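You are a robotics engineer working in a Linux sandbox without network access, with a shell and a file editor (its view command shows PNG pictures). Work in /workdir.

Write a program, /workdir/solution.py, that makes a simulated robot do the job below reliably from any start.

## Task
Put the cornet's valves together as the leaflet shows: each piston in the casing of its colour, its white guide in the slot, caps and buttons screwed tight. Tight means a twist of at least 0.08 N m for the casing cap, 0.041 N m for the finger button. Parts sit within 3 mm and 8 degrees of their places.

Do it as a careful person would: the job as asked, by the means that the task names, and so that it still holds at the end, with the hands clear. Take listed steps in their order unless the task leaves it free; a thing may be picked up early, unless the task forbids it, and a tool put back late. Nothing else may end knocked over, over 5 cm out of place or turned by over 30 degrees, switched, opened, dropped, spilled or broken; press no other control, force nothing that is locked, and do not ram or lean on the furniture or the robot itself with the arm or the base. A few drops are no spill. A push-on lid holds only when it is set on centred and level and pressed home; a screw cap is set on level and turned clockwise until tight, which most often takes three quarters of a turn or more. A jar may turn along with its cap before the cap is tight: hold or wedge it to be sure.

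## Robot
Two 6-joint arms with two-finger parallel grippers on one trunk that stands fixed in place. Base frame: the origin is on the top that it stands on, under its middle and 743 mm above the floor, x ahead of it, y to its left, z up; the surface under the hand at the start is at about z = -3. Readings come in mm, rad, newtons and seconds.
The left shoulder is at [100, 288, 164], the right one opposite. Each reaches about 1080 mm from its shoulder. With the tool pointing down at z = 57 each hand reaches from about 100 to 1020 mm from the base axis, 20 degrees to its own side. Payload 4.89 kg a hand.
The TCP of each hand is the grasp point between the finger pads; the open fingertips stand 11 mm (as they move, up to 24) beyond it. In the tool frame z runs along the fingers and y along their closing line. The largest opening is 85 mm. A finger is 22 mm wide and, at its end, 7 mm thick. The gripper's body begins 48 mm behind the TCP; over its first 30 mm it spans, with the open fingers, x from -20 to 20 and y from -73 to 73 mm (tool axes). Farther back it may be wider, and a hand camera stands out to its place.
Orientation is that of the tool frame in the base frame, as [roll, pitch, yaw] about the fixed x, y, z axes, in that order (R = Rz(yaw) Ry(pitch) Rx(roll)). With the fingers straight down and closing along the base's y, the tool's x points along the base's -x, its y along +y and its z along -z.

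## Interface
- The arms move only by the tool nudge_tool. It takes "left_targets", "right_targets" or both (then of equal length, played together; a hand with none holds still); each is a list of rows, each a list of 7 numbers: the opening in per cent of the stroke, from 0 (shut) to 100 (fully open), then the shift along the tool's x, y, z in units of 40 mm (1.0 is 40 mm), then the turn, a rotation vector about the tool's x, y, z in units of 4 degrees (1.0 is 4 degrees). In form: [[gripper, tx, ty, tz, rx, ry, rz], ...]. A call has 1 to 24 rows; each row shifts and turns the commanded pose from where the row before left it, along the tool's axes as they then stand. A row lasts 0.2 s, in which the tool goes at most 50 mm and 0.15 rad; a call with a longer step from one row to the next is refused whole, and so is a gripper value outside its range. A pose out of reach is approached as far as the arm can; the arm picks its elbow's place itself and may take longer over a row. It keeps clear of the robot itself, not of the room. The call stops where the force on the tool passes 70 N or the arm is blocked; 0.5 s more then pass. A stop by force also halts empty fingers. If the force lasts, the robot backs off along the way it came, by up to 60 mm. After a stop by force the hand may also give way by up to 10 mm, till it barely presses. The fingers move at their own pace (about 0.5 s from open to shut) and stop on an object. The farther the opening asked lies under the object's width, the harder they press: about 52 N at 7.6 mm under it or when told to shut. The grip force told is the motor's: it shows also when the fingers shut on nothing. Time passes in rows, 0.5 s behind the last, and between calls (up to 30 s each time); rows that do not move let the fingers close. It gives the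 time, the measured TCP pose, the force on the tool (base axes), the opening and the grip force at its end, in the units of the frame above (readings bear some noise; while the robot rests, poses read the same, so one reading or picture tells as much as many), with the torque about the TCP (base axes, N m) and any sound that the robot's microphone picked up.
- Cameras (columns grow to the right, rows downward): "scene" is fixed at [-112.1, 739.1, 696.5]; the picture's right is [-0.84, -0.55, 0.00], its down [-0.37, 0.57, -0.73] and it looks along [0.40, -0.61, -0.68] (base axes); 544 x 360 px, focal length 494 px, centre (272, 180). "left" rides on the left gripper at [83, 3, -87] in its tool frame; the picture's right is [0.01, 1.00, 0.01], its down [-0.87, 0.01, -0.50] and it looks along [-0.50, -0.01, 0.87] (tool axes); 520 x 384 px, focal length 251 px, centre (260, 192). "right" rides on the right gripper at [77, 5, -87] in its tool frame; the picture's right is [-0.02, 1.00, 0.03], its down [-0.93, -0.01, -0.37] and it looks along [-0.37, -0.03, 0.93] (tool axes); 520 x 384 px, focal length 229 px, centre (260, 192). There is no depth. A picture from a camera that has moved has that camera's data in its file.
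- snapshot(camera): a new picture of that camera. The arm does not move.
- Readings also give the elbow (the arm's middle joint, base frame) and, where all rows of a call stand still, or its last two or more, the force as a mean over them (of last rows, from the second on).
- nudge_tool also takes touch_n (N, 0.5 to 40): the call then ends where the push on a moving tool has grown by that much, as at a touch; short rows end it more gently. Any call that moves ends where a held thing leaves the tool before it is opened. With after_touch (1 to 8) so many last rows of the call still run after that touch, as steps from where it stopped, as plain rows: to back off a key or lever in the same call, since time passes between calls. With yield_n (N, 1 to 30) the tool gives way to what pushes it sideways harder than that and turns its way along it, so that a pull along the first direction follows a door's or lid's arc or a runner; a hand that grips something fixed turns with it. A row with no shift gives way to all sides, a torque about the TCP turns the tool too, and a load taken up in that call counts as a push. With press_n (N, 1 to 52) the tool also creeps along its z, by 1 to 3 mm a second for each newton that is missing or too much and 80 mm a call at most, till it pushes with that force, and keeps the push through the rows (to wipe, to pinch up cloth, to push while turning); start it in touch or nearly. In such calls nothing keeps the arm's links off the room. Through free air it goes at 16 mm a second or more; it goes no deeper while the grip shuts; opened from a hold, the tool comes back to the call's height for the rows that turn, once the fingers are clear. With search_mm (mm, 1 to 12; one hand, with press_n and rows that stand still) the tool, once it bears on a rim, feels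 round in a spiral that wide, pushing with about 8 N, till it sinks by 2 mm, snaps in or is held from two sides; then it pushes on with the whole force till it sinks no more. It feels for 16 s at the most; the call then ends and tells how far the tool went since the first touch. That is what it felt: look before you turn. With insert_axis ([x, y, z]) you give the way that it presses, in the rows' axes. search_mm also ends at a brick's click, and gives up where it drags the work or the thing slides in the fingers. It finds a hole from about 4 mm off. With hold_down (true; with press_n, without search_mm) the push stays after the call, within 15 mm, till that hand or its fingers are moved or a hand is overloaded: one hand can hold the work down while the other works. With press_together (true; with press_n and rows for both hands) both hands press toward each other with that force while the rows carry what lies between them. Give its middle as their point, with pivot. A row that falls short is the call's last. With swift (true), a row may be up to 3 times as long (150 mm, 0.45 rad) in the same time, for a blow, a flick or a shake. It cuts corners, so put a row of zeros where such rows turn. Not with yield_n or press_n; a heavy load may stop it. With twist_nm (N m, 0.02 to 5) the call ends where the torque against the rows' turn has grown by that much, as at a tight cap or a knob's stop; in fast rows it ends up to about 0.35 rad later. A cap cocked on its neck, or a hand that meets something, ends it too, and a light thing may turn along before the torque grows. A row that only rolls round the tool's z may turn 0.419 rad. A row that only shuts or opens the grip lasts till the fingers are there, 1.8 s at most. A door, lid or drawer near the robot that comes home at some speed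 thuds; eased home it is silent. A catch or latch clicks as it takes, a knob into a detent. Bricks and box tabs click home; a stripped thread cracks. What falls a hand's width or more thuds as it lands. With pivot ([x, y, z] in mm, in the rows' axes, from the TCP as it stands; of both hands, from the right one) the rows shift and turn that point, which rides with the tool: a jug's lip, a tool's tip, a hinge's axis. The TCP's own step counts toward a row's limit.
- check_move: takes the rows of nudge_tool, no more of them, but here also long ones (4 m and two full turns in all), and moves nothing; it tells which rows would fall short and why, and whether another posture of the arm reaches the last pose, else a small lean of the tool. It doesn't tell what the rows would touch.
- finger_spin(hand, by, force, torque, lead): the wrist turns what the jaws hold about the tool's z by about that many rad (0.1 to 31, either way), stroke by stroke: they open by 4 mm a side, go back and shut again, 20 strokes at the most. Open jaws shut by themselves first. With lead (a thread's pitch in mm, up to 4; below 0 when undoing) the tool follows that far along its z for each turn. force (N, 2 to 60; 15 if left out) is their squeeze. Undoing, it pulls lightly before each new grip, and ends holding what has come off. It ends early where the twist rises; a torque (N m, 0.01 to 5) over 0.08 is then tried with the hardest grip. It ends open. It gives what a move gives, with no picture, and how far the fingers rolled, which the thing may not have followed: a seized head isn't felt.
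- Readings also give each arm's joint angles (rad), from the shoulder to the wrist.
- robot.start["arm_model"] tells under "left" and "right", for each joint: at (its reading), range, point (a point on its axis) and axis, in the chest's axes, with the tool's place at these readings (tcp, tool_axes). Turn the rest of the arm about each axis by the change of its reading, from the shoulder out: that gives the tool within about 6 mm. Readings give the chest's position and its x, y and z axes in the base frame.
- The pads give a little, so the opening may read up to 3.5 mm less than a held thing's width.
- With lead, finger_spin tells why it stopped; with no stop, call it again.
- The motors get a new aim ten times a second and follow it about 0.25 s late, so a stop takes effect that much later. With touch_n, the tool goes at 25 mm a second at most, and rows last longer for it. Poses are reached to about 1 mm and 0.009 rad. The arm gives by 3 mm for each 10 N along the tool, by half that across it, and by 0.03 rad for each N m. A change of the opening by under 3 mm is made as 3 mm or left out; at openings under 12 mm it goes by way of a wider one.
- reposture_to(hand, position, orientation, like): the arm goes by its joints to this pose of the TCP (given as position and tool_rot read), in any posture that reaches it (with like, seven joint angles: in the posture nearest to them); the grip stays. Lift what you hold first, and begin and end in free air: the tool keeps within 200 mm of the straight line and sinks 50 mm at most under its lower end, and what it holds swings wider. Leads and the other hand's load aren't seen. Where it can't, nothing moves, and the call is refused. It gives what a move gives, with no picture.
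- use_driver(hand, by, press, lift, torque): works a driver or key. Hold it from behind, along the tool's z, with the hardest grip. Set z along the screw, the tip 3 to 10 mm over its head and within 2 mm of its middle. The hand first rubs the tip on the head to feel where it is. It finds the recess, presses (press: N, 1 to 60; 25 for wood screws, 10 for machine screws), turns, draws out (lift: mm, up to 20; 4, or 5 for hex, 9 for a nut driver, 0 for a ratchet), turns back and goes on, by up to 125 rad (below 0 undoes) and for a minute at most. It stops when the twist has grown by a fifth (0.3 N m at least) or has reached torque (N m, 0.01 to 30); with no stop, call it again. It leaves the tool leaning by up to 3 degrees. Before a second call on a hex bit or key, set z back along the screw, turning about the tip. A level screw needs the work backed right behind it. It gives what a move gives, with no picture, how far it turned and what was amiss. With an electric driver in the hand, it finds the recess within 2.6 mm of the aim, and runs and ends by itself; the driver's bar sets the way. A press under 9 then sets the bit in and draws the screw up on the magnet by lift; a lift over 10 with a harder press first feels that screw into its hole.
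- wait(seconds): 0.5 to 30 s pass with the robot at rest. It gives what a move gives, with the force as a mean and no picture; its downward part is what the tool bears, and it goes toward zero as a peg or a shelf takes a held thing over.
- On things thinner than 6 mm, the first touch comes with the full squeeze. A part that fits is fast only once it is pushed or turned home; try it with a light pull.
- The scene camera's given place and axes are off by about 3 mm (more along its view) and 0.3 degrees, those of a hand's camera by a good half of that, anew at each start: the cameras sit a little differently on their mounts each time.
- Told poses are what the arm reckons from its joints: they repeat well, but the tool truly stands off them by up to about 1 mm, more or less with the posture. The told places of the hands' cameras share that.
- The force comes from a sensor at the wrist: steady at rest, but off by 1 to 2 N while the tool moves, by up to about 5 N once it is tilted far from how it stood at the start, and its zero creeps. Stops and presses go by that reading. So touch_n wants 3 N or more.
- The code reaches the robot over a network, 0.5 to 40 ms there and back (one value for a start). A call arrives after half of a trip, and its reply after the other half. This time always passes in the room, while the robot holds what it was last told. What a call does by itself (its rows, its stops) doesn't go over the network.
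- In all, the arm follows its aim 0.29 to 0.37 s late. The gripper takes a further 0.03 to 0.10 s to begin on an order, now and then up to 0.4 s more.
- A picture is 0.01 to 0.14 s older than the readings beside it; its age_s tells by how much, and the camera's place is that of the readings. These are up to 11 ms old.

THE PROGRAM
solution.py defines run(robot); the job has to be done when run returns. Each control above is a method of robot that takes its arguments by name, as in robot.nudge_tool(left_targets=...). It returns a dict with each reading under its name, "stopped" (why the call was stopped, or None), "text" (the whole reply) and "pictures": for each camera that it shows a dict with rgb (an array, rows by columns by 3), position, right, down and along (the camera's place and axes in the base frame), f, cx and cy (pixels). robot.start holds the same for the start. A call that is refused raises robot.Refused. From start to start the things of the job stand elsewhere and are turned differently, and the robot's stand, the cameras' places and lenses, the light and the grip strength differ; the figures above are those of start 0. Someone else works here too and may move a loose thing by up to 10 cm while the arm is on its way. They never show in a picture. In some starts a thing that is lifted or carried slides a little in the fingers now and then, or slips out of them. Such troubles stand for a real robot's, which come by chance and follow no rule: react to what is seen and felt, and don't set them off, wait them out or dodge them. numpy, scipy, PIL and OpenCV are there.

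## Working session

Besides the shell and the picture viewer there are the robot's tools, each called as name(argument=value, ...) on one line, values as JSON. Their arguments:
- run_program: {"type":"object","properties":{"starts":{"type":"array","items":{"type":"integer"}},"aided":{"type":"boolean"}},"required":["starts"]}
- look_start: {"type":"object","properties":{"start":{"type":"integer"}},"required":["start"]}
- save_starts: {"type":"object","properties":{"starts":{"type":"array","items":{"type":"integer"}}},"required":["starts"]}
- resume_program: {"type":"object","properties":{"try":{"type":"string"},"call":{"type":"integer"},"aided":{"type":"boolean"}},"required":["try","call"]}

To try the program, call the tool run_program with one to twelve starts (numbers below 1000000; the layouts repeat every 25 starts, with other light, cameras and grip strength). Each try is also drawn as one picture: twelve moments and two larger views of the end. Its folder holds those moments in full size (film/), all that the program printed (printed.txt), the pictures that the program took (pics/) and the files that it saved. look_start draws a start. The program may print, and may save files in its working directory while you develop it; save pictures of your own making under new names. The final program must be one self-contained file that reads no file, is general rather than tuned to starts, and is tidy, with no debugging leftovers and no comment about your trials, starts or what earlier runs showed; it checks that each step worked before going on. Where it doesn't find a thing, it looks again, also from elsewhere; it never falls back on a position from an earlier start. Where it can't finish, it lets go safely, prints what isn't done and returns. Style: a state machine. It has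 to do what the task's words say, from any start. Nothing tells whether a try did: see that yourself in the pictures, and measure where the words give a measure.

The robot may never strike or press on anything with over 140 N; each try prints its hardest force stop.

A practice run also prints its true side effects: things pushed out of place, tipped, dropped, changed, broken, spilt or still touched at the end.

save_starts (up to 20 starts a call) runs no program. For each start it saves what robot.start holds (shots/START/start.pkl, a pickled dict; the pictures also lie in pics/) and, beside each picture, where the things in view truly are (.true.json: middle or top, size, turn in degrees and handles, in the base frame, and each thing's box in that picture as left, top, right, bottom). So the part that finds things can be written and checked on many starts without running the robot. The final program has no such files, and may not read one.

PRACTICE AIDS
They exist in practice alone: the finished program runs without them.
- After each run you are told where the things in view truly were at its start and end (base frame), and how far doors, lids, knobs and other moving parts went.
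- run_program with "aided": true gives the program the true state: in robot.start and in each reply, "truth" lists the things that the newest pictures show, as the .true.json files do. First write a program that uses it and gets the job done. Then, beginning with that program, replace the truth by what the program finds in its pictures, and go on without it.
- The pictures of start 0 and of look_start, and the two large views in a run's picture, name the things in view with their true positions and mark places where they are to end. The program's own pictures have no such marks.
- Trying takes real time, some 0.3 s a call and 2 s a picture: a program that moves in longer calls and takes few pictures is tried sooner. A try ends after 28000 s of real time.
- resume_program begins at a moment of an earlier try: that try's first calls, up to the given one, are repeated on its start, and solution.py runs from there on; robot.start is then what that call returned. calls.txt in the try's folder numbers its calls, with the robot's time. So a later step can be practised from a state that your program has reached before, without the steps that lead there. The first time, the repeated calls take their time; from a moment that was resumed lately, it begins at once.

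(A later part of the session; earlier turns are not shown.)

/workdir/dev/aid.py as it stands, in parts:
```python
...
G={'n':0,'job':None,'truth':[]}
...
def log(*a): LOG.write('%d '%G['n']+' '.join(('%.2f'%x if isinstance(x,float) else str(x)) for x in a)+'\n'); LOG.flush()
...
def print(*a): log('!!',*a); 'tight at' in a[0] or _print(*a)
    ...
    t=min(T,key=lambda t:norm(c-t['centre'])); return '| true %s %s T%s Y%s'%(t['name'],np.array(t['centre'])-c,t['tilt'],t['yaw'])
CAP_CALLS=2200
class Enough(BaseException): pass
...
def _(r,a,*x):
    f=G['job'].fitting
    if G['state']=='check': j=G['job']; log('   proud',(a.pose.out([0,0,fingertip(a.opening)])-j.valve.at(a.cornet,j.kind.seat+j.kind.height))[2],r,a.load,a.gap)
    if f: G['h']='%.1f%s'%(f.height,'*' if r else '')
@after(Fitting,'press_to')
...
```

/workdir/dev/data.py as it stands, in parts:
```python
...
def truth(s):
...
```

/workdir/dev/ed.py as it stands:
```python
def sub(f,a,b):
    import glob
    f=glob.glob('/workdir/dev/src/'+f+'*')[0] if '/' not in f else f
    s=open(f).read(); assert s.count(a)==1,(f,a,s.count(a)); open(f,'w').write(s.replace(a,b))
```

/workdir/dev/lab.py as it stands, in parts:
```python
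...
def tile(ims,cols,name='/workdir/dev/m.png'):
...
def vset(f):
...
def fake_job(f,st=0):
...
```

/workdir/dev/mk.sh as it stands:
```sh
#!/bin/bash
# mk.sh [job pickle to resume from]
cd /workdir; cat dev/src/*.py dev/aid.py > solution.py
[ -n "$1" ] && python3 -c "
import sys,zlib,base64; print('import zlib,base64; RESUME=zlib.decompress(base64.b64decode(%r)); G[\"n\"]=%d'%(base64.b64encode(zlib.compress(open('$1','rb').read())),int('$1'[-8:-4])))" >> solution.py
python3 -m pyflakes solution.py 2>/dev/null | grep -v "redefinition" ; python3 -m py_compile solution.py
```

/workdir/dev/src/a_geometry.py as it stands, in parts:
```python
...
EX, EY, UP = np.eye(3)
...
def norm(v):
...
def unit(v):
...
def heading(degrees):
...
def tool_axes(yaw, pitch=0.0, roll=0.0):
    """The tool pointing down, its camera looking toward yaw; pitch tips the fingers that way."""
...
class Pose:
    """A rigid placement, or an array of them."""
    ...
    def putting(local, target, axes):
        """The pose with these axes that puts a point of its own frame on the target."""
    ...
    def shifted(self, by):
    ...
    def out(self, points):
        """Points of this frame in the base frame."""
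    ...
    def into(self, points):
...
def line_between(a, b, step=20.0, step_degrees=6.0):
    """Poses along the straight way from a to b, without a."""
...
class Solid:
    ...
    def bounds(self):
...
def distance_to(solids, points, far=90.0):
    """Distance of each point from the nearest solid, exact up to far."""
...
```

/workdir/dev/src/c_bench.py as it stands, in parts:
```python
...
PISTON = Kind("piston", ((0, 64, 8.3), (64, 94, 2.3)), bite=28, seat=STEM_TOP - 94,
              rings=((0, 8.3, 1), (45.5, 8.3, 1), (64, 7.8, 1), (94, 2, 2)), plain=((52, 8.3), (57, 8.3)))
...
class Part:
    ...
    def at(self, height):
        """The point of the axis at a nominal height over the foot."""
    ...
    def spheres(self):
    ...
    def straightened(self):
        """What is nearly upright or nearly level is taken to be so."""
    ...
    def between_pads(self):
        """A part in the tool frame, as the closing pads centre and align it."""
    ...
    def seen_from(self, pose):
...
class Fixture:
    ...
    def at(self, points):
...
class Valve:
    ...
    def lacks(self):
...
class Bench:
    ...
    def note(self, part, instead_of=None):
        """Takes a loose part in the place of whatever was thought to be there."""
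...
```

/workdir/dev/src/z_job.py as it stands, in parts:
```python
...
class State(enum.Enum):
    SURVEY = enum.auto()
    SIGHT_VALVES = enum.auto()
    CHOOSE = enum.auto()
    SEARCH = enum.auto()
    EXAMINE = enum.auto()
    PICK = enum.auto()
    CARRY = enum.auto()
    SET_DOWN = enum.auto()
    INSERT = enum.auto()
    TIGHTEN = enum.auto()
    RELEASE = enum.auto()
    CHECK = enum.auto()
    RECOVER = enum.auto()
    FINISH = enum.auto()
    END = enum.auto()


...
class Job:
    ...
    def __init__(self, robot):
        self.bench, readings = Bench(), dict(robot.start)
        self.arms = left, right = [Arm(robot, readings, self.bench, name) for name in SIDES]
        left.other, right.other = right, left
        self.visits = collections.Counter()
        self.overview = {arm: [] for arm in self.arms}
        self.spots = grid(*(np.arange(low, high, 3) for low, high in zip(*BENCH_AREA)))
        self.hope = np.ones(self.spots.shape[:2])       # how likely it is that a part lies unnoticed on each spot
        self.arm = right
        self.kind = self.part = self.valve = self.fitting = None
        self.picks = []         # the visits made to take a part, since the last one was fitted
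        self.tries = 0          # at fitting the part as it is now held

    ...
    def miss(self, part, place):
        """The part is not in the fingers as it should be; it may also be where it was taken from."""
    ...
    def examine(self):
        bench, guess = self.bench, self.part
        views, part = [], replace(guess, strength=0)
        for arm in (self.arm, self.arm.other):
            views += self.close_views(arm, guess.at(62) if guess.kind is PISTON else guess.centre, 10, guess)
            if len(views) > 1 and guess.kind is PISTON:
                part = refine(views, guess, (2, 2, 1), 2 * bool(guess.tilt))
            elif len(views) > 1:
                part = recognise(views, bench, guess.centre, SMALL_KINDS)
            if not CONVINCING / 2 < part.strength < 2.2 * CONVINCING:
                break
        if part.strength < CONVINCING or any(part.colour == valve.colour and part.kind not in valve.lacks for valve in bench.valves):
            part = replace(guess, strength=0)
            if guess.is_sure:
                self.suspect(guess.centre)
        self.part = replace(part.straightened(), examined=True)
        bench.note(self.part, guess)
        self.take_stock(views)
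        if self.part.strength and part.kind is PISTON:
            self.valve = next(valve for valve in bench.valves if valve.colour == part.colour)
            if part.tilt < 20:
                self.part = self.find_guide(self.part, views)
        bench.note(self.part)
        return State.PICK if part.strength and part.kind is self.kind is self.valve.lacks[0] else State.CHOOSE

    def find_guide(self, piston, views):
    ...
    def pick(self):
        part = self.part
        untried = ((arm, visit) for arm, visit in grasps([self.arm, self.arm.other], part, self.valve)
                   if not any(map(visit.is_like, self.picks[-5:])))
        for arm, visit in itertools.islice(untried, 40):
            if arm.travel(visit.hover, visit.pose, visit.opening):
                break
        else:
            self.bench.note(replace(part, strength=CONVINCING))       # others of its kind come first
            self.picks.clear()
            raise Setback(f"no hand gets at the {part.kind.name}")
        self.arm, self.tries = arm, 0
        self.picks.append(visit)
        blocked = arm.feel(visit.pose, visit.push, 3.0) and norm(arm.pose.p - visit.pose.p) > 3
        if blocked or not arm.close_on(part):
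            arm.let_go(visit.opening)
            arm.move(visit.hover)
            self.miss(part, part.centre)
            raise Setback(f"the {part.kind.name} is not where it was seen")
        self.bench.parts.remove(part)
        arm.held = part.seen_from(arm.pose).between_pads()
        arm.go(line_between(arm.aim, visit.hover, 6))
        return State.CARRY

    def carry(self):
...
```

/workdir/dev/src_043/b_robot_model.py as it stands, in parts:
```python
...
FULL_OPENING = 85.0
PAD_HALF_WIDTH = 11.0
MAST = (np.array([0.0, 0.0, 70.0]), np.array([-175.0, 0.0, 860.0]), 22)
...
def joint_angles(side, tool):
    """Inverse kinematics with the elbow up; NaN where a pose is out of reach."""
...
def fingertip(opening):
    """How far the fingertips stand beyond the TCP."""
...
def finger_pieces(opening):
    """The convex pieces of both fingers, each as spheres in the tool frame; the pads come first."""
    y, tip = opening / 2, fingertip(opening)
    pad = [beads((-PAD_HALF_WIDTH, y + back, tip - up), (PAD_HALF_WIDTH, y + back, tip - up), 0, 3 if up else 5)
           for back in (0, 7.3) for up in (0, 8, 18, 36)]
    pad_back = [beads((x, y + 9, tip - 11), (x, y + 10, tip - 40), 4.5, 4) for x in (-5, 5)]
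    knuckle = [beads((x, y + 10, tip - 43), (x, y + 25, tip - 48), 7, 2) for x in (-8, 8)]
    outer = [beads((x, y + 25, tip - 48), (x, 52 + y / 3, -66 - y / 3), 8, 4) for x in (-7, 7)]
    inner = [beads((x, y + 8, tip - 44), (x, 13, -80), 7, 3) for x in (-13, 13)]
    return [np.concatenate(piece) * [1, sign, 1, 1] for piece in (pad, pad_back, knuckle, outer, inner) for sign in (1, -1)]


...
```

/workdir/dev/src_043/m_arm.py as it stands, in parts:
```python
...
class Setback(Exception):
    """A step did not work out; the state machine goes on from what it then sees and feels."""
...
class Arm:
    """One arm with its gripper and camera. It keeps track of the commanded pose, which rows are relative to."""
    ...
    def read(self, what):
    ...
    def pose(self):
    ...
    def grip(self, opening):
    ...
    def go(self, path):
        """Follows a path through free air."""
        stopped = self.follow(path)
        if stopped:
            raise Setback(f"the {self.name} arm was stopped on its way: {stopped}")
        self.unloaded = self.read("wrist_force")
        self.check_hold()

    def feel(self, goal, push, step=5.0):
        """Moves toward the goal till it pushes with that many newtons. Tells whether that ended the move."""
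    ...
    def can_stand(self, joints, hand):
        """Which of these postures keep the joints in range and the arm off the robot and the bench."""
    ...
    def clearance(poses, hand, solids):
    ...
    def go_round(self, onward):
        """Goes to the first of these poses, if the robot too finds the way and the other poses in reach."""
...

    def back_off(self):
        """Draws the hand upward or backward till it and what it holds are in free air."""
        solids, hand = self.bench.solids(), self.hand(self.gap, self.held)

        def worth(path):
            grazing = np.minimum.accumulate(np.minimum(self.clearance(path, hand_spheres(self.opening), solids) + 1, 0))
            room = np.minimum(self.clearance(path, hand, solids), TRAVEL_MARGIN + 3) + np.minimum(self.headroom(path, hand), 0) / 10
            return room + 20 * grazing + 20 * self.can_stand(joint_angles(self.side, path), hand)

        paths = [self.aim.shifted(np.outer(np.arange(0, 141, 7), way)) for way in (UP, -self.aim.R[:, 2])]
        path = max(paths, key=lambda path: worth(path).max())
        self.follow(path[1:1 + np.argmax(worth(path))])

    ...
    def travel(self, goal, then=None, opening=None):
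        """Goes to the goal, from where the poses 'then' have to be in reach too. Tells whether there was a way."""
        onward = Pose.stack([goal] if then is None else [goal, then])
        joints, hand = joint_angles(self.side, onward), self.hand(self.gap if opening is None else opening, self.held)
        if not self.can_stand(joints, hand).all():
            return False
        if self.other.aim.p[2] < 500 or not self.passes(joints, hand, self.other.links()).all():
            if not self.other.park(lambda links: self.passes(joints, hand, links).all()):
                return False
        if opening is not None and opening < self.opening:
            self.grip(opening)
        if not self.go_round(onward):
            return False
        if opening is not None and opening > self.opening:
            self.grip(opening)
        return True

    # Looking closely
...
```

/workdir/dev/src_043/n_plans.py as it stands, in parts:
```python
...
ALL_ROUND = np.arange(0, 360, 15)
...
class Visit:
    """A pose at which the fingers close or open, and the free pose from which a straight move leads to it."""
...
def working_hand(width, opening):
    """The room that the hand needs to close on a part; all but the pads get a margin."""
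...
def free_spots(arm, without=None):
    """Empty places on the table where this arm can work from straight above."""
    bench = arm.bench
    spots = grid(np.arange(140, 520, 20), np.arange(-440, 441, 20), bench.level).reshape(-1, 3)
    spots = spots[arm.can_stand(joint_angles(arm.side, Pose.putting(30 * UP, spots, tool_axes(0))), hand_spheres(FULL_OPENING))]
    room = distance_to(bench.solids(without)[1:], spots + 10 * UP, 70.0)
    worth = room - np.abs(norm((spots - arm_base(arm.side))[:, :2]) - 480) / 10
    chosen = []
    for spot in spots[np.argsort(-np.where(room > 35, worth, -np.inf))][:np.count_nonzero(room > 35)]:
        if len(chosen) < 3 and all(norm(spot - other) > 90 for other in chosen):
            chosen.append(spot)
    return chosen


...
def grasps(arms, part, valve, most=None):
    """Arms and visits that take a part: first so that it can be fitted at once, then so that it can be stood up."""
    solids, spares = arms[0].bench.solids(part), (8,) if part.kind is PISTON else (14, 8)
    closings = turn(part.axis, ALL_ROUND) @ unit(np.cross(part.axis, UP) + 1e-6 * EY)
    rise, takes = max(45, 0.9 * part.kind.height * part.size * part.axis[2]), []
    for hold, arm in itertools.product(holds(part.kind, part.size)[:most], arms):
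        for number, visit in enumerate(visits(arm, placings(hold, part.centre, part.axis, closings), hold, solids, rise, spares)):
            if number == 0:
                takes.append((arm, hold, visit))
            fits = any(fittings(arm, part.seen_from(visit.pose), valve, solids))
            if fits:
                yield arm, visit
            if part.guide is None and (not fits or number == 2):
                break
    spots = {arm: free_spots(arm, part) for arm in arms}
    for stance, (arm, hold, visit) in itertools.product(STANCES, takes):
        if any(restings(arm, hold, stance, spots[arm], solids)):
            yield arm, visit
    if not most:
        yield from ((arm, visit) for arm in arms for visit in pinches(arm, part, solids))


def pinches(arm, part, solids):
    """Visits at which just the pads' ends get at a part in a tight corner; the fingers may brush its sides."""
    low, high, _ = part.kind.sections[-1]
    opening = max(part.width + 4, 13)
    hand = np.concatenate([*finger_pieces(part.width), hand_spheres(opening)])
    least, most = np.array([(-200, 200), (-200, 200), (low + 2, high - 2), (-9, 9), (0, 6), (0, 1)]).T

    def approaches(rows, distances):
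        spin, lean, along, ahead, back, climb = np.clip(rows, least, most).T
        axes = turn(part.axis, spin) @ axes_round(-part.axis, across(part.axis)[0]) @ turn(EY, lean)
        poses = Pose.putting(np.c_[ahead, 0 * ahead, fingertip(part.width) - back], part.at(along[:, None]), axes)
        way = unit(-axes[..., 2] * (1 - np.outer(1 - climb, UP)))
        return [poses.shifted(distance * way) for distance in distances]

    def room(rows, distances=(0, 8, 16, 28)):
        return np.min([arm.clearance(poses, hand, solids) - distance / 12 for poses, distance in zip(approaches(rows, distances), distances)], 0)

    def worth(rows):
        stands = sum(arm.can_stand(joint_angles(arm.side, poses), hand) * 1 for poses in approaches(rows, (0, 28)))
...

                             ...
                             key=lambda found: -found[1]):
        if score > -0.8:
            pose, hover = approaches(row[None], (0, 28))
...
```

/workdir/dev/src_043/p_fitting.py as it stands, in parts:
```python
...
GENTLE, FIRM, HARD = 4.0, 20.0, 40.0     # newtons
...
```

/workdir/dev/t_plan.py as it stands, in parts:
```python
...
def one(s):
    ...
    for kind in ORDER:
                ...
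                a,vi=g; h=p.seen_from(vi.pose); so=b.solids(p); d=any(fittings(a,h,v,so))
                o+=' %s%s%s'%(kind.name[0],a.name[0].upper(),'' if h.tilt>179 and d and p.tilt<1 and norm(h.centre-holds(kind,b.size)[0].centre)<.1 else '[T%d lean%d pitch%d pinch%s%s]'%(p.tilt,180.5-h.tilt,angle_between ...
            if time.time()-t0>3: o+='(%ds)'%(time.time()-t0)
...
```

```bash
cd /workdir/dev && cat >> src/n_plans.py <<'E'


def drags(arms, part):
    """Arms and visits that set the shut fingertips on a part, with the stroke that then draws it toward free room."""
    solids, hand, outline = arms[0].bench.solids(part), working_hand(0, 0), part.spheres()[:, :3]
    walls = [solid for solid in solids if solid.bounds[1, 2] > outline[:, 2].min() + 4]
    strokes = 30 * heading(ALL_ROUND)
    crowding = sum(np.exp(-distance_to(walls, outline + share * strokes[:, None]) / 10).sum(-1) for share in (0.2, 0.6, 1))
    axes = tool_axes(*np.array(list(itertools.product(ALL_ROUND, (0, -15, 15, -30, 30, -50), (0, -20, 20)))).T)
    lowest = -np.sign(axes[:, 2].round(3)) * (PAD_HALF_WIDTH, PAD_THICKNESS, fingertip(0))
    low, high, _ = max(part.kind.sections, key=lambda section: section[2])
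    for stroke, share, arm in itertools.product(strokes[np.argsort(crowding)[:5]], (0.5, 0.2, 0.8), arms):
        column = part.at(low + share * (high - low)) + np.outer(np.arange(0, 100, 0.5), UP)
        crest = column[distance_to(part.solids, column) < 0][-1]
        poses = Pose.putting(lowest, crest - 3 * unit(stroke), axes)
        stages = [poses.shifted(by) for by in (15 * UP, -UP, stroke / 2, stroke)]
        room = np.min([arm.clearance(stage, hand, solids) * arm.can_stand(joint_angles(arm.side, stage), hand) for stage in stages], 0)
        best = np.argmax(np.minimum(room, 4) - 4 * axes[:, 2, 2])
        if room[best] > 1:
            yield arm, Visit(poses[best], stages[0][best], 0.0), stroke
E
PYTHONPATH=. python3 - <<'E'
from ed import sub
sub('b_','PAD_HALF_WIDTH = 11.0','PAD_HALF_WIDTH, PAD_THICKNESS = 11.0, 7.3')
sub('b_','for back in (0, 7.3)','for back in (0, PAD_THICKNESS)')
sub('n_','spots + 10 * UP, 70.0)','spots + 10 * UP, 130.0)')
sub('n_','''    rise, takes = max(45, 0.9 * part.kind.height * part.size * part.axis[2]), []
''','''    rise, takes = max(45, 0.9 * part.kind.height * part.size * part.axis[2]), []
    in_the_way = solids + [solid for solid in part.solids if solid.radius > part.width]
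''')
sub('n_','closings), hold, solids, rise, spares)):','closings), hold, in_the_way, rise, spares)):')
sub('n_','for visit in pinches(arm, part, solids))','for visit in pinches(arm, part, in_the_way))')
sub('n_','if score > -0.8:','if score > (0.5 if part.kind is PISTON else -0.8):')
sub('z_','''    PICK = enum.auto()
''','''    PICK = enum.auto()
    DRAG = enum.auto()
''')
sub('z_','''        self.tries = 0          # at fitting''','''        self.fumbles = 0        # failed picks in a row
        self.tries = 0          # at fitting''')
sub('z_','''        return State.PICK if part.strength and part.kind is self.kind is self.valve.lacks[0] else State.CHOOSE
''','''        if part.strength and part.kind is self.kind is self.valve.lacks[0]:
            return State.PICK if self.fumbles < 2 else State.DRAG
        return State.CHOOSE
''')
sub('z_','''        part = self.part
        untried''','''        part = self.part
        self.fumbles += 1
        untried''')
sub('z_','''        arm.held = part.seen_from(arm.pose).between_pads()
        arm.go(line_between(arm.aim, visit.hover, 6))
        return State.CARRY
''','''        arm.held, self.fumbles = part.seen_from(arm.pose).between_pads(), 0
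        arm.go(line_between(arm.aim, visit.hover, 6))
        return State.CARRY

    def drag(self):
        """Draws a part that has fallen into a corner out of it."""
        part, self.fumbles = self.part, 0
        for arm, visit, stroke in drags([self.arm, self.arm.other], part):
            if arm.travel(visit.hover, visit.pose.shifted(stroke), visit.opening):
                self.arm = arm
                self.bench.parts.remove(part)
                self.miss(replace(part, centre=part.centre + stroke / 2), part.centre)
                arm.feel(visit.pose.shifted(-7 * UP), visit.push, 1.5)
                arm.feel(arm.aim.shifted(stroke), FIRM / 2, 3.0)
                arm.back_off()
                break
        return State.CHOOSE
''')
sub('m_','''            raise Setback(f"the {self.name} arm was stopped on its way: {stopped}")
''','''            raise Setback(f"the {self.name} arm was stopped on its way: {stopped}")
        if norm(self.load) > 15:
            raise Setback(f"the {self.name} hand has met something")
''')
sub('m_','''    def back_off(self):
        """Draws the hand upward or backward till it and what it holds are in free air."""
        solids, hand = self.bench.solids(), self.hand(self.gap, self.held)
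''','''    def back_off(self, opening=None):
        """Draws the hand upward or backward till it and what it holds are in free air, with room to go to that opening."""
        solids, openings = self.bench.solids(), [self.gap] if opening is None else np.linspace(self.gap, opening, 5)
        hand = np.concatenate([self.hand(gap, self.held) for gap in openings])
''')
sub('m_','''        if opening is not None and opening < self.opening:
            self.grip(opening)
        if not self.go_round(onward):
            return False
        if opening is not None and opening > self.opening:
            self.grip(opening)
        return True
''','''        if opening not in (None, self.opening):
            self.back_off(opening)
            self.grip(opening)
        return self.go_round(onward)
''')
E
cat fake.py; cat t_smoke.py; cat t_route.py; ls ../runs/043_start65/*.pkl | tr '\n' ' '
```

```text
class Fake:
    class Refused(Exception): pass
    def __init__(s,st): s.start=pickle.load(open(f'/workdir/shots/{st}/start.pkl','rb')); s.d=dict(s.start); s.rows=0
    def nudge_tool(s,**kw):
        for h in SIDES:
            if h+'_targets' in kw:
                p=np.array(s.d[h+'_position']);R=Rotation.from_euler('xyz',s.d[h+'_tool_rot'])
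                for r in kw[h+'_targets']: p=p+R.apply(r[1:4])*40; R=R*Rotation.from_rotvec(np.radians(r[4:])*4); s.rows+=1
                s.d[h+'_position']=p; s.d[h+'_tool_rot']=R.as_euler('xyz'); s.d[h+'_finger_gap']=r[0]*.85
        return s.d
    def check_move(s,**kw): return dict(text='ok')
    def snapshot(s,camera): return s.start
    def wait(s,seconds): return s.d
exec(open('dev/lab.py').read())
for f in sys.argv[1:]:
    j=fake_job(f); V,place,b=vset(f); j.close_views=lambda *a,**k:list(V)
    print(j.choose(),j.kind.name,j.part.centre); j.part=min(j.bench.parts,key=lambda p:norm(p.centre-place)); t0=time.time()
    if j.part.kind is PISTON:
        for a in j.arms: a.look_around=lambda *a,**k:[]
    print(j.examine(),j.part.kind.name,j.part.strength,'%.1fs'%(time.time()-t0),[(p.kind.name[0],int(min(p.strength,999)),p.examined) for p in j.bench.parts if p.credit>18]); print(j.search(),j.recover())
exec(open('dev/lab.py').read()); import re
Arm.grips=lambda a,p:True; Job.check_piston_in_hand=lambda j:None
cases=[]
for d in sorted(glob.glob('runs/'+sys.argv[1])):
    for l in open(d+'/log.txt'):
        w=l.split()
        if len(w)<2: continue
        if w[1]=='CHOOSE': kind,col=w[2:4]
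        if w[1]=='views': n=int(w[0])
        if w[1]=='piston': g=int(w[0])
        if w[1]=='PICK': cases.append((d,n,kind,col,g if kind=='piston' else 0))
if len(sys.argv)>2: cases=[c for c in cases if str(c[1]) in sys.argv[2:]]
ST=[]; _d=dijkstra; _r=Arm.routes; DETOUR=float(os.environ.get('D',DETOUR))
def dijkstra(*a,**k): ST[-1][0]+=1; return _d(*a,**k)
def route(a,g):
    ST.append([0,'X'])
    for r in _r(a,g): ST[-1][1]='/%d'%len(r); yield r
Arm.routes=route
def one(c):
    d,n,kind,col,g=c; f='%s/views%04d.pkl'%(d,n); j=fake_job(f); b=j.bench; cf='/tmp/part_%s_%d.pkl'%(d[5:],n)
    if g: p=upart(pickle.load(open('%s/guide%04d.pkl'%(d,g),'rb'))['part']); col=p.colour
    else:
        if not os.path.exists(cf):
            V,place,_=vset(f); p=recognise(V,b,place,[k for k in ORDER if k.name==kind]).straightened(); pickle.dump((ORDER.index(p.kind),p.size,p.centre,p.axis),open(cf,'wb'))
        p=upart(pickle.load(open(cf,'rb')))
    b.note(p); j.part,j.kind,j.valve=p,p.kind,[v for v in b.valves if v.colour==col][0]; del ST[:]; t0=time.time(); o=''
    try:
        j.pick(); ST.append(['|','']); s=j.carry()
        if s is State.SET_DOWN: ST.append(['|SD','']); j.set_down()
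    except Setback as e: o=' !!!! '+str(e)
    S=' '.join('%s%s'%tuple(x) for x in ST)
    if o or 'X' in S or 'SD' in S or time.time()-t0>6 or len(sys.argv)>2: print(d[5:],n,kind,'T%d'%p.tilt,j.arm.name[0],S[:150],'%ds'%(time.time()-t0),o)
pmap(one,cases); print(len(cases),'cases')
../runs/043_start65/guide0244.pkl ../runs/043_start65/guide0321.pkl ../runs/043_start65/guide0353.pkl ../runs/043_start65/hand0255.pkl ../runs/043_start65/hand0332.pkl ../runs/043_start65/hand0364.pkl ../runs/043_start65/hand0368.pkl ../runs/043_start65/job0131.pkl ../runs/043_start65/job0161.pkl ../runs/043_start65/job0194.pkl ../runs/043_start65/job0225.pkl ../runs/043_start65/job0270.pkl ../runs/043_start65/job0277.pkl ../runs/043_start65/job0283.pkl ../runs/043_start65/job0335.pkl ../runs/043_start65/job0399.pkl ../runs/043_start65/job0417.pkl ../runs/043_start65/job0436.pkl ../runs/043_start65/job0461.pkl ../runs/043_start65/job0480.pkl ../runs/043_start65/job0497.pkl ../runs/043_start65/job0518.pkl ../runs/043_start65/job0538.pkl ../runs/043_start65/job0557.pkl ../runs/043_start65/job0575.pkl ../runs/043_start65/job0592.pkl ../runs/043_start65/job0608.pkl ../runs/043_start65/job0624.pkl ../runs/043_start65/job0640.pkl ../runs/043_start65/job0656.pkl ../runs/043_start65/job0673.pkl ../runs/043_start65/job0689.pkl ../runs/043_start65/job0706.pkl ../runs/043_start65/job0723.pkl ../runs/043_start65/job0739.pkl ../runs/043_start65/overview.pkl ../runs/043_start65/views0148.pkl ../runs/043_start65/views0181.pkl ../runs/043_start65/views0212.pkl ../runs/043_start65/views0244.pkl ../runs/043_start65/views0300.pkl ../runs/043_start65/views0353.pkl ../runs/043_start65/views0417.pkl ../runs/043_start65/views0436.pkl ../runs/043_start65/views0453.pkl ../runs/043_start65/views0480.pkl ../runs/043_start65/views0497.pkl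 ../runs/043_start65/views0518.pkl ../runs/043_start65/views0538.pkl ../runs/043_start65/views0557.pkl ../runs/043_start65/views0575.pkl ../runs/043_start65/views0592.pkl ../runs/043_start65/views0608.pkl ../runs/043_start65/views0624.pkl ../runs/043_start65/views0640.pkl ../runs/043_start65/views0656.pkl ../runs/043_start65/views0673.pkl ../runs/043_start65/views0689.pkl ../runs/043_start65/views0706.pkl ../runs/043_start65/views0723.pkl ../runs/043_start65/views0739.pkl ../runs/043_start65/views0755.pkl 
```

```bash
cd /workdir && cat > dev/t_drag.py <<'E'
exec(open('dev/lab.py').read())
for f,c in (('runs/043_start65/job0592.pkl',(477,130,-2)),('runs/043_start65/job0436.pkl',(460,132,-1)),('runs/043_start67/job0560.pkl',(365,-130,9))):
    j=fake_job(f); p=min(j.bench.parts,key=lambda p:norm(p.centre-c)).straightened(); j.bench.note(p); t0=time.time(); print(f,p.centre,p.axis)
    v=[v for v in j.bench.valves if v.colour==p.colour][0]
    print(' grasps',[(a.name,g.push,np.degrees(np.arccos(-g.pose.R[2,2])).round()) for a,g in itertools.islice(grasps(j.arms,p,v),5)],'%.0fs'%(time.time()-t0)); t0=time.time()
    for a,g,s in itertools.islice(drags(j.arms,p),4): print('  ',a.name,g.pose.p,g.pose.R[:,2],g.pose.R[:,0],s,'%.1fs'%(time.time()-t0))
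    j.part=p; print(j.drag(),j.arm.name,j.arm.aim.p,[free_spots(a) for a in j.arms])
E
OMP_NUM_THREADS=1 python3 dev/t_drag.py; OMP_NUM_THREADS=1 timeout 550 python3 dev/t_route.py '043_*'
```

```text
runs/043_start65/job0592.pkl [476.88 130.2   -2.24] [-0.02  1.    0.  ]
 grasps [] 8s
State.CHOOSE right [ 118.04 -261.78  674.61] [[array([500.  , 320.  ,  -9.27]), array([500.  , 440.  ,  -9.27]), array([400.  , 440.  ,  -9.27])], [array([ 500.  , -440.  ,   -9.27]), array([480.  , 320.  ,  -9.27]), array([ 500.  , -340.  ,   -9.27])]]
runs/043_start65/job0436.pkl [460.15 132.74  -0.87] [0.34 0.94 0.  ]
 grasps [('left', 15.0, np.float64(35.0)), ('left', 15.0, np.float64(36.0)), ('right', 15.0, np.float64(34.0))] 8s
   left [458.47 119.69  31.35] [ 0.  0. -1.] [-1.  0.  0.] [-30.   0.   0.] 0.2s
   right [458.47 119.69  31.35] [ 0.  0. -1.] [-1.  0.  0.] [-30.   0.   0.] 0.3s
   left [452.49 102.98  31.35] [ 0.  0. -1.] [-1.  0.  0.] [-30.   0.   0.] 0.5s
   right [452.49 102.98  31.35] [ 0.  0. -1.] [-1.  0.  0.] [-30.   0.   0.] 0.6s
State.CHOOSE right [428.47 119.69 143.35] [[array([500.  , 320.  ,  -9.27]), array([500.  , 440.  ,  -9.27]), array([400.  , 440.  ,  -9.27])], [array([ 500.  , -440.  ,   -9.27]), array([480.  , 320.  ,  -9.27]), array([ 500.  , -340.  ,   -9.27])]]
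runs/043_start67/job0560.pkl [ 365.18 -129.79    9.14] [ 0.01 -1.   -0.  ]
 grasps [('left', 15.0, np.float64(20.0)), ('left', 15.0, np.float64(42.0)), ('left', 15.0, np.float64(16.0)), ('left', 15.0, np.float64(22.0)), ('right', 15.0, np.float64(30.0))] 15s
   left [ 362.43 -115.38   42.36] [ 0.  0. -1.] [-1.  0.  0.] [25.98 15.    0.  ] 0.2s
   right [ 362.43 -115.38   42.36] [ 0.  0. -1.] [-1.  0.  0.] [25.98 15.    0.  ] 0.5s
   left [362.24 -95.01  42.36] [ 0.  0. -1.] [-0.97 -0.26  0.  ] [25.98 15.    0.  ] 0.7s
   right [362.24 -95.01  42.36] [ 0.  0. -1.] [-0.97 -0.26  0.  ] [25.98 15.    0.  ] 0.9s
State.CHOOSE right [ 388.41 -100.38  154.36] [[array([500.  , 440.  ,   0.77]), array([400.  , 440.  ,   0.77]), array([460.  , 340.  ,   0.77])], [array([ 500.  , -440.  ,    0.77]), array([ 500.  , -280.  ,    0.77]), array([ 420.  , -120.  ,    0.77])]]
043_start65 300 piston T0 r 1/19 1/27 | |SD 9/26 9s 
043_start66 679 button T0 l 1/19 4/29 | |SD 91/39 9s 
043_start66 868 button T0 l 1/18 5/33 | |SD 106/36 8s 
043_start67 445 piston T0 r 1/24 1/27 | 1/10 7s 
043_start67 479 piston T0 r 1/12 | 1/10 7s 
043_start67 529 piston T0 r 1/14 | 1/10 8s 
043_start67 577 piston T0 r 1/14 | 1/10 8s 
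043_start67 620 piston T0 r 1/14 | 1/10 8s 
043_start67 666 piston T0 r 7/27 | 1/10 8s 
043_start67 717 piston T0 r 1/14 | 1/10 8s 
043_start67 784 piston T0 r 1/12 | 1/10 8s 
043_start67 802 piston T0 r 1/14 | 1/10 8s 
043_start67 831 piston T0 r 1/12 | 1/10 8s 
043_start67 861 piston T0 r 1/12 | 1/10 8s 
043_start67 891 piston T0 r 1/25 | 1/10 8s 
043_start67 922 piston T0 r 1/12 | 1/10 8s 
043_start67 953 piston T0 r 1/25 | 1/10 8s 
043_start69 701 cap T0 l 1/18 1/37 | |SD 49/37 5s 
043_start69 310 piston T0 r 1/22 1/26 | |SD 1/9 9s 
043_start70 772 button T0 l 12/15 | |SD 107/33 9s 
043_start73 986 button T180 r 55/37 | |SD 1/26 4s 
043_start73 957 button T180 r 1/22 | |SD 1/6 8s 
043_start73 1017 button T90 r 55/37 | |SD 23/24 7s 
043_start74 272 spring T90 r 1/19 1/36 | |SD 52/36 8s 
043_start74 341 piston T0 r 1/17 | |SD 11/27 8s 
043_start74 756 cap T28 r 26/35 | |SD 22/40 9s 
043_start96 299 piston T0 r 1/20 1/28 | |SD 10/27 8s 
043_start74 1119 button T0 r 10/30 | |SD 50/30 18s 
043_start96 906 button T90 l 3/22 | |SD 3/23 5s 
043_start96 872 button T90 l 18/39 | |SD 122/39 9s 
140 cases
```

```bash
cd /workdir/dev && PYTHONPATH=. python3 - <<'E'
from ed import sub
sub('n_','''def free_spots(arm, without=None):
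    """Empty places on the table where this arm can work from straight above."""''','''def free_spots(arm, part):
    """Empty places on the table where this arm can work from straight above, and the part has room to fall over."""''')
sub('n_','bench.solids(without)[1:], spots + 10 * UP, 130.0)','bench.solids(part)[1:], spots + 10 * UP, max(70.0, 1.25 * part.kind.height))')
sub('z_','free_spots(arm)','free_spots(arm, arm.held)')
E
cd ..; cat > dev/t_x.py <<'E'
exec(open('dev/lab.py').read())
j=fake_job('runs/043_start65/job0592.pkl'); p=min(j.bench.parts,key=lambda p:norm(p.centre-(477,130,-2))).straightened(); b=j.bench
print(b.level,b.size,b.leaflet.p,b.leaflet.R,b.leaflet.into(p.centre),b.leaflet.out([0,-148.5,0]))
V,_,_=vset('runs/043_start65/views0592.pkl')
for t in V[0].truth:
    if t['name'] in('leaflet','green piston') or 'table' in t['name']: print(t)
tile([v.rgb[...,::-1] for v in V],2)
print({t['name'] for t in data.truth(0)})
E
python3 dev/t_x.py
```

```text
-9.272685852059077 0.9244527923700063 [557.78 -29.69 122.94] [[-0.04  0.5   0.86]
 [ 1.    0.02  0.03]
 [ 0.    0.87 -0.5 ]] [ 162.58 -146.07   -2.31] [483.36 -32.26  -5.54]
{'name': 'green piston', 'centre': [477.0, 130.0, -1.0], 'size': [15.0, 17.0, 87.0], 'yaw': 1.0, 'tilt': 90, 'foot_top_z': [-13.0, 10.0]}
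{'name': 'leaflet', 'centre': [583.0, -30.0, 123.0], 'size': [420.0, 193.0, 265.0], 'yaw': -89.0, 'tilt': 0, 'foot_top_z': [-10.0, 256.0]}
{'green piston', 'valve spring', 'leaflet', 'casing cap', 'red piston', 'blue piston', 'finger button'}
```

View /workdir/dev/m.png

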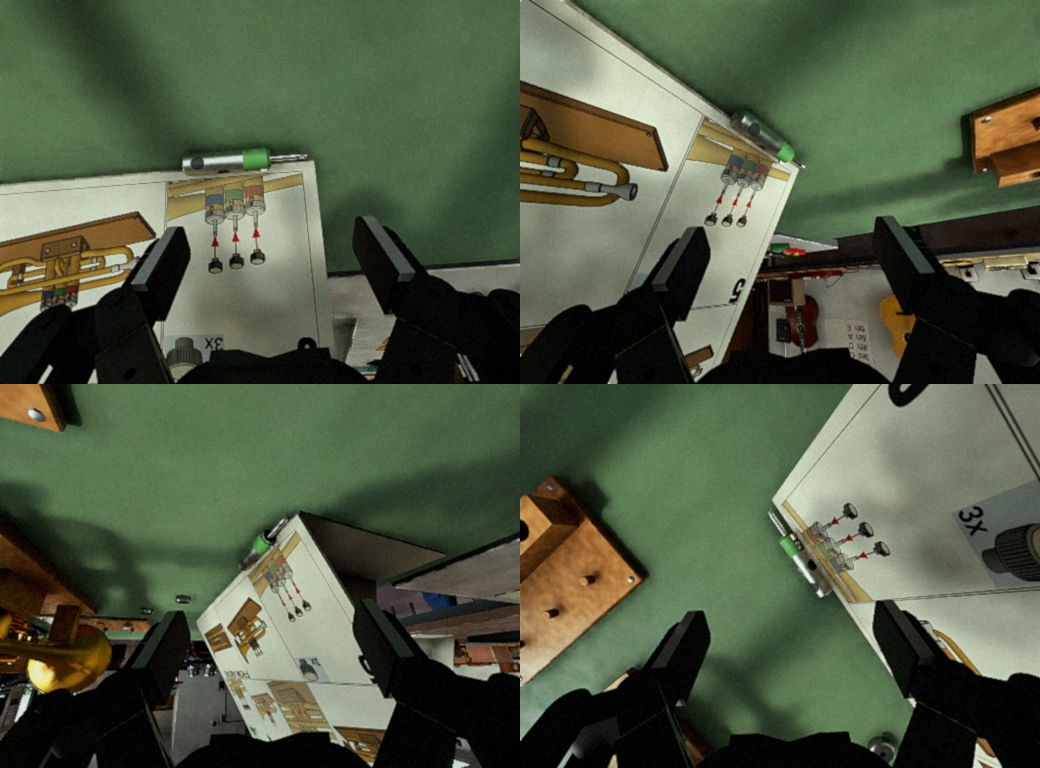

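```bash
cd /workdir/dev && python3 - <<'E'
s=open('src/n_plans.py').read()
s=s[:s.index('def drags')]+'''def drags(arms, part):
    """Arms and visits that set the shut fingertips on a part, with the stroke that then draws it toward free room."""
    solids, hand, outline = arms[0].bench.solids(part), working_hand(0, 0), part.spheres()[:, :3]
    walls = [solid for solid in solids if solid.bounds[1, 2] > outline[:, 2].min() + 4]
    strokes = 30 * heading(ALL_ROUND)
    crowding = sum(np.exp(-distance_to(walls, outline + share * strokes[:, None]) / 10).sum(-1) for share in (0.2, 0.6, 1))
    axes = tool_axes(*np.array(list(itertools.product(ALL_ROUND, (0, -15, 15, -30, 30, -50), (0, -20, 20)))).T)
    low, high, _ = max(part.kind.sections, key=lambda section: section[2])
    for stroke, beyond, share in itertools.product(strokes[np.argsort(crowding)[:5]], (12, 8, 5, 2), (0.5, 0.2, 0.8)):
        column = part.at(low + share * (high - low)) + np.outer(np.arange(0, 100, 0.5), UP)
        crest = column[distance_to(part.solids, column) < 0][-1]
        heels = -np.sign(((UP + 0.2 * unit(stroke)) @ axes).round(3)) * (PAD_HALF_WIDTH, PAD_THICKNESS, fingertip(0))
        poses = Pose.putting(heels, crest - beyond * unit(stroke), axes)
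        stages = [poses.shifted(by) for by in (15 * UP, 0, stroke / 2, stroke)]
        room = np.min([Arm.clearance(stage, hand, solids) for stage in stages], 0)
        order = np.argsort(4 * axes[:, 2, 2] - np.minimum(room, 4))
        order = order[room[order] > 1]
        for arm in arms:
            in_reach = np.all([arm.can_stand(joint_angles(arm.side, stage[order]), hand) for stage in stages], 0)
            yield from ((arm, Visit(poses[best], stages[0][best], 0.0), stroke) for best in order[in_reach][:1])
'''
open('src/n_plans.py','w').write(s)
E
cd ..; OMP_NUM_THREADS=1 python3 dev/t_drag.py
```

```text
runs/043_start65/job0592.pkl [476.88 130.2   -2.24] [-0.02  1.    0.  ]
 grasps [] 7s
   left [467.38 110.46  29.98] [ 0.  0. -1.] [-0.5  -0.87  0.  ] [-30.   0.   0.] 0.7s
   right [467.38 110.46  29.98] [ 0.  0. -1.] [-0.5  -0.87  0.  ] [-30.   0.   0.] 0.7s
   left [466.67 101.2   29.98] [ 0.  0. -1.] [-0.71  0.71  0.  ] [-30.   0.   0.] 0.7s
   right [466.67 101.2   29.98] [ 0.  0. -1.] [-0.71  0.71  0.  ] [-30.   0.   0.] 0.8sTraceback (most recent call last):
  File "/workdir/dev/t_drag.py", line 7, in <module>
    j.part=p; print(j.drag(),j.arm.name,j.arm.aim.p,[free_spots(a) for a in j.arms])
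                                                     ~~~~~~~~~~^^^
TypeError: free_spots() missing 1 required positional argument: 'part'
```

```bash
cd /workdir/dev && PYTHONPATH=. python3 - <<'E'
from ed import sub
sub('n_','''        stages = [poses.shifted(by) for by in (15 * UP, 0, stroke / 2, stroke)]
''','''        stages = [poses.shifted(by) for by in (15 * UP + stroke / 3, doubt * unit(stroke), stroke / 2, stroke)]
''')
sub('n_','''    strokes = 30 * heading(ALL_ROUND)
''','''    doubt = np.clip(-distance_to(walls, outline).min(), 0, 6)       # where the part is, no wall can be
    strokes = 30 * heading(ALL_ROUND)
''')
sub('z_','''                arm.feel(visit.pose.shifted(-7 * UP), visit.push, 1.5)
''','''                if not arm.feel(visit.pose, visit.push, 1.5):
                    arm.feel(visit.pose.shifted(-7 * UP), visit.push, 1.0)
''')
sub('/workdir/dev/t_drag.py','free_spots(a)','free_spots(a,p)')
sub('/workdir/dev/aid.py',"""    if f: G['h']""","""    if G['state']=='drag': log('   drag',r,a.pose.p,a.load)
    if f: G['h']""")
E
cd ..; OMP_NUM_THREADS=1 python3 dev/t_drag.py; dev/mk.sh runs/043_start65/job0592.pkl; sed -i 's/^CAP_CALLS=2200/CAP_CALLS=850/' solution.py; sed -n 590,594p runs/043_start65/calls.txt | cut -c1-150
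```

```text
runs/043_start65/job0592.pkl [476.88 130.2   -2.24] [-0.02  1.    0.  ]
 grasps [] 7s
   left [473.38 110.46  29.98] [ 0.  0. -1.] [-0.5  -0.87  0.  ] [-30.   0.   0.] 0.3s
   right [473.38 110.46  29.98] [ 0.  0. -1.] [-0.5  -0.87  0.  ] [-30.   0.   0.] 0.3s
   left [472.67 101.2   29.98] [ 0.  0. -1.] [-0.71  0.71  0.  ] [-30.   0.   0.] 0.4s
   right [472.67 101.2   29.98] [ 0.  0. -1.] [-0.71  0.71  0.  ] [-30.   0.   0.] 0.4s
State.CHOOSE right [443.38 110.46 141.98] [[array([500.  , 300.  ,  -9.27]), array([500.  , 440.  ,  -9.27]), array([400.  , 440.  ,  -9.27])], [array([ 500.  , -440.  ,   -9.27]), array([ 500.  , -340.  ,   -9.27]), array([380.  ,  20.  ,  -9.27])]]
runs/043_start65/job0436.pkl [460.15 132.74  -0.87] [0.34 0.94 0.  ]
 grasps [('left', 15.0, np.float64(35.0)), ('left', 15.0, np.float64(36.0)), ('right', 15.0, np.float64(34.0))] 7s
   left [456.47 119.69  31.35] [ 0.  0. -1.] [-1.  0.  0.] [-30.   0.   0.] 0.1s
   right [456.47 119.69  31.35] [ 0.  0. -1.] [-1.  0.  0.] [-30.   0.   0.] 0.1s
   left [450.49 102.98  31.35] [ 0.  0. -1.] [-1.  0.  0.] [-30.   0.   0.] 0.3s
   right [450.49 102.98  31.35] [ 0.  0. -1.] [-1.  0.  0.] [-30.   0.   0.] 0.3s
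State.CHOOSE right [426.47 119.69 143.35] [[array([500.  , 300.  ,  -9.27]), array([500.  , 440.  ,  -9.27]), array([400.  , 440.  ,  -9.27])], [array([ 500.  , -440.  ,   -9.27]), array([ 500.  , -340.  ,   -9.27]), array([380.  ,  20.  ,  -9.27])]]
runs/043_start67/job0560.pkl [ 365.18 -129.79    9.14] [ 0.01 -1.   -0.  ]
 grasps [('left', 15.0, np.float64(20.0)), ('left', 15.0, np.float64(42.0)), ('left', 15.0, np.float64(16.0)), ('left', 15.0, np.float64(22.0)), ('right', 15.0, np.float64(30.0))] 13s
   left [ 365.64 -112.58   42.36] [ 0.  0. -1.] [-1.  0.  0.] [25.98 15.    0.  ] 0.2s
   right [ 365.64 -112.58   42.36] [ 0.  0. -1.] [-1.  0.  0.] [25.98 15.    0.  ] 0.2s
   left [367.38 -96.9   42.36] [ 0.  0. -1.] [0.71 0.71 0.  ] [25.98 15.    0.  ] 0.4s
   right [367.38 -96.9   42.36] [ 0.  0. -1.] [0.71 0.71 0.  ] [25.98 15.    0.  ] 0.4s
State.CHOOSE right [391.62 -97.58 154.36] [[array([500.  , 380.  ,   0.77]), array([420.  , 440.  ,   0.77]), array([320.  , 440.  ,   0.77])], [array([ 500.  , -440.  ,    0.77]), array([ 500.  , -280.  ,    0.77]), array([ 420.  , -120.  ,    0.77])]]
590 1140.9 s nudge_tool
591 1142.3 s wait
592 1142.3 s snapshot
593 1153.8 s check_move
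594 1158.2 s nudge_tool
```

resume_program(try="043_start65", call=592, aided=true)

```text
start 65: the program ran to its end; ended at 1639 s after 258 calls; force stops 0; side effects: none; picture: runs/044_start65/film.png
truly, at the start (base frame, mm): valve spring middle [361.0, 33.0, 7.0], turned -90.0 degrees; red piston middle [201.0, 260.0, 45.0], turned -50.0 degrees; valve spring middle [404.0, 340.0, 7.0], turned 118.0 degrees; green piston middle [251.0, 265.0, 45.0], turned -135.0 degrees; blue piston middle [303.0, 269.0, 45.0], turned -65.0 degrees; casing cap middle [439.0, -74.0, -5.0], turned -117.0 degrees; finger button middle [353.0, -271.0, 5.0], turned 16.0 degrees; casing cap middle [144.0, -121.0, -5.0], turned -89.0 degrees; finger button middle [172.0, -286.0, -3.0], turned -9.0 degrees; casing cap middle [387.0, -173.0, -5.0], turned 172.0 degrees; leaflet middle [579.0, -29.0, 123.0], turned -88.0 degrees
truly, at the end (base frame, mm): red piston middle [236.0, -19.0, 95.0], turned -86.0 degrees; green piston middle [460.0, 129.0, -1.0], turned -1.0 degrees; blue piston middle [240.0, -68.0, 96.0], turned -85.0 degrees; casing cap middle [439.0, -74.0, -5.0], turned -117.0 degrees; finger button middle [353.0, -271.0, 5.0], turned 16.0 degrees; casing cap middle [144.0, -121.0, -5.0], turned -89.0 degrees; casing cap middle [387.0, -173.0, -5.0], turned 172.0 degrees; finger button middle [144.0, -149.0, -3.0], turned 159.0 degrees; leaflet middle [583.0, -30.0, 123.0], turned -89.0 degrees; earplug case middle [829.0, 480.0, 0.0], turned -148.0 degrees
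Setback: no hand gets at the piston.
Setback: no hand gets at the piston.
Setback: the piston is not where it was seen.
Setback: the piston is not where it was seen.
CALL CAP
```

```bash
cd /workdir; cut -c1-190 runs/044_start65/log.txt; grep -n "^6[3-9]\|^7" runs/044_start65/raw.txt | grep touch | cut -c1-250
```

```text
592 CHOOSE piston green piston[476.9 130.2  -2.2] T90 s9
592 SEARCH right t1142 cpu1 mem109
614   views right 4 [527.  -65.    0.7] | true casing cap [-88.   -9.   -5.7] T0 Y-117.0
614 CHOOSE piston green piston[476.9 130.2  -2.2] T90 s9
614 SEARCH right t1180 cpu5 mem207
633   views left 4 [ 80.  400.    0.7] | true red piston [ 156.  -419.    94.3] T0 Y-86.0
633 CHOOSE piston green piston[476.9 130.2  -2.2] T90 s9
633 SEARCH right t1214 cpu10 mem235
652   views right 4 [  95.  -404.     0.7] | true finger button [ 77.  118.   -3.7] T0 Y-9.0
652 CHOOSE piston green piston[476.9 130.2  -2.2] T90 s9
652 SEARCH right t1246 cpu17 mem237
670   views right 4 [ 533.  -170.     0.7] | true casing cap [-94.   96.   -5.7] T0 Y-117.0
670 CHOOSE piston green piston[476.9 130.2  -2.2] T90 s9
670 SEARCH right t1279 cpu22 mem237
691   views left 4 [536.   70.    0.7] | true green piston [-59.   60.   -1.7] T90 Y1.0
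691 CHOOSE piston green piston[476.9 130.2  -2.2] T90 s9
691 EXAMINE left t1317 cpu27 mem237
707   views left 4 [476.6 144.1  -2.2] | true green piston [  0.4 -14.1   1.2] T90 Y1.0
707 PICK left t1340 cpu32 mem237
707 !! Setback: no hand gets at the piston.
707 RECOVER left t1340 cpu40 mem317
707 CHOOSE piston green piston[476.8 130.   -2.2] T90 s9
707 EXAMINE left t1340 cpu40 mem317
723   views left 4 [476.6 143.9  -2.2] | true green piston [  0.4 -13.9   1.2] T90 Y1.0
723 PICK left t1369 cpu45 mem317
723 !! Setback: no hand gets at the piston.
723 RECOVER left t1369 cpu53 mem319
723 CHOOSE piston green piston[476.7 130.1  -2.2] T90 s9
723 EXAMINE left t1369 cpu53 mem319
739   views left 4 [476.4 144.   -2.2] | true green piston [  0.6 -14.    1.2] T90 Y1.0
739 DRAG left t1398 cpu57 mem319
743    drag False [472.9 110.9  30.3] [-0.8 -0.3  0. ]
744    drag True [472.8 110.4  29.6] [-0.3 -0.3  0.3]
745    drag False [443.5 110.8  29.5] [-0.1 -0.4 -0.4]
746 CHOOSE piston green piston[461.9 129.9  -2.4] T90 s9
746 EXAMINE left t1419 cpu58 mem319
766   views left 4 [461.6 143.8  -2.4] | true green piston [  1.4 -13.8   1.4] T90 Y1.0
766 PICK left t1453 cpu65 mem319
771   close False 0.00 4.25 61.8 [-0.3 -1.2  0.8]
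773 !! Setback: the piston is not where it was seen.
773 RECOVER left t1478 cpu72 mem319
774 CHOOSE piston green piston[463.2 130.3  -1. ] T90 s9
774 EXAMINE left t1482 cpu72 mem319
794   views left 4 [462.8 144.2  -1. ] | true green piston [  3.2 -15.2   0. ] T90 Y0.0
794 PICK left t1511 cpu77 mem319
800   close False 0.00 4.25 60.9 [-0.7 -1.5  0.5]
802 !! Setback: the piston is not where it was seen.
802 RECOVER left t1538 cpu84 mem328
803 CHOOSE piston green piston[465.6 129.4  -1.3] T90 s9
803 EXAMINE left t1542 cpu84 mem328
822   views left 4 [465.6 143.2  -1.3] | true green piston [  0.4 -14.2   0.3] T90 Y-1.0
822 DRAG left t1571 cpu89 mem328
826    drag False [467.3 109.7  30.2] [ 0.1  0.  -0.3]
827    drag True [467.3 109.6  29.6] [-0.5  0.3  0.4]
828    drag False [436.9 109.3  29.3] [ 0.5  0.1 -0.2]
829 CHOOSE piston green piston[451.2 129.3  -1.5] T90 s9
829 EXAMINE left t1592 cpu89 mem328
847   views left 4 [451.2 143.1  -1.5] | true green piston [  8.8 -14.1   0.5] T90 Y-1.0
847 CHOOSE piston green piston[326.9 258.8   6.8] T91 s3
847 SEARCH left t1617 cpu110 mem328
851 !! CALL CAP
50:743 {'left_targets': 12, 'touch_n': 4.0} [472.9, 110.9, 30.3] [3.138, -0.003, -2.1] [0.2, -0.4, 0.6] [0.07, 0.02, 0.03] 0.0 None
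51:744 {'left_targets': 8, 'touch_n': 3.99} [472.8, 110.4, 29.6] [3.14, 0.0, -2.096] [0.7, -0.4, 0.9] [0.09, 0.08, 0.02] 0.0 stopped in row 3 (left hand): the force on the tool changed 
52:745 {'left_targets': 10, 'touch_n': 10.3} [443.5, 110.8, 29.5] [-3.141, 0.0, -2.096] [0.9, -0.5, 0.2] [0.1, 0.14, 0.01] 0.0 None
64:770 {'left_targets': 10, 'touch_n': 15.0} [454.9, 162.6, 22.1] [-2.819, 0.004, -1.538] [-0.1, -1.5, 0.3] [0.15, 0.01, 0.05] 12.9 None
80:799 {'left_targets': 10, 'touch_n': 15.0} [454.5, 165.6, 21.3] [2.698, -0.035, 1.586] [-0.6, -1.4, 0.8] [0.12, -0.03, 0.05] 12.9 None
```

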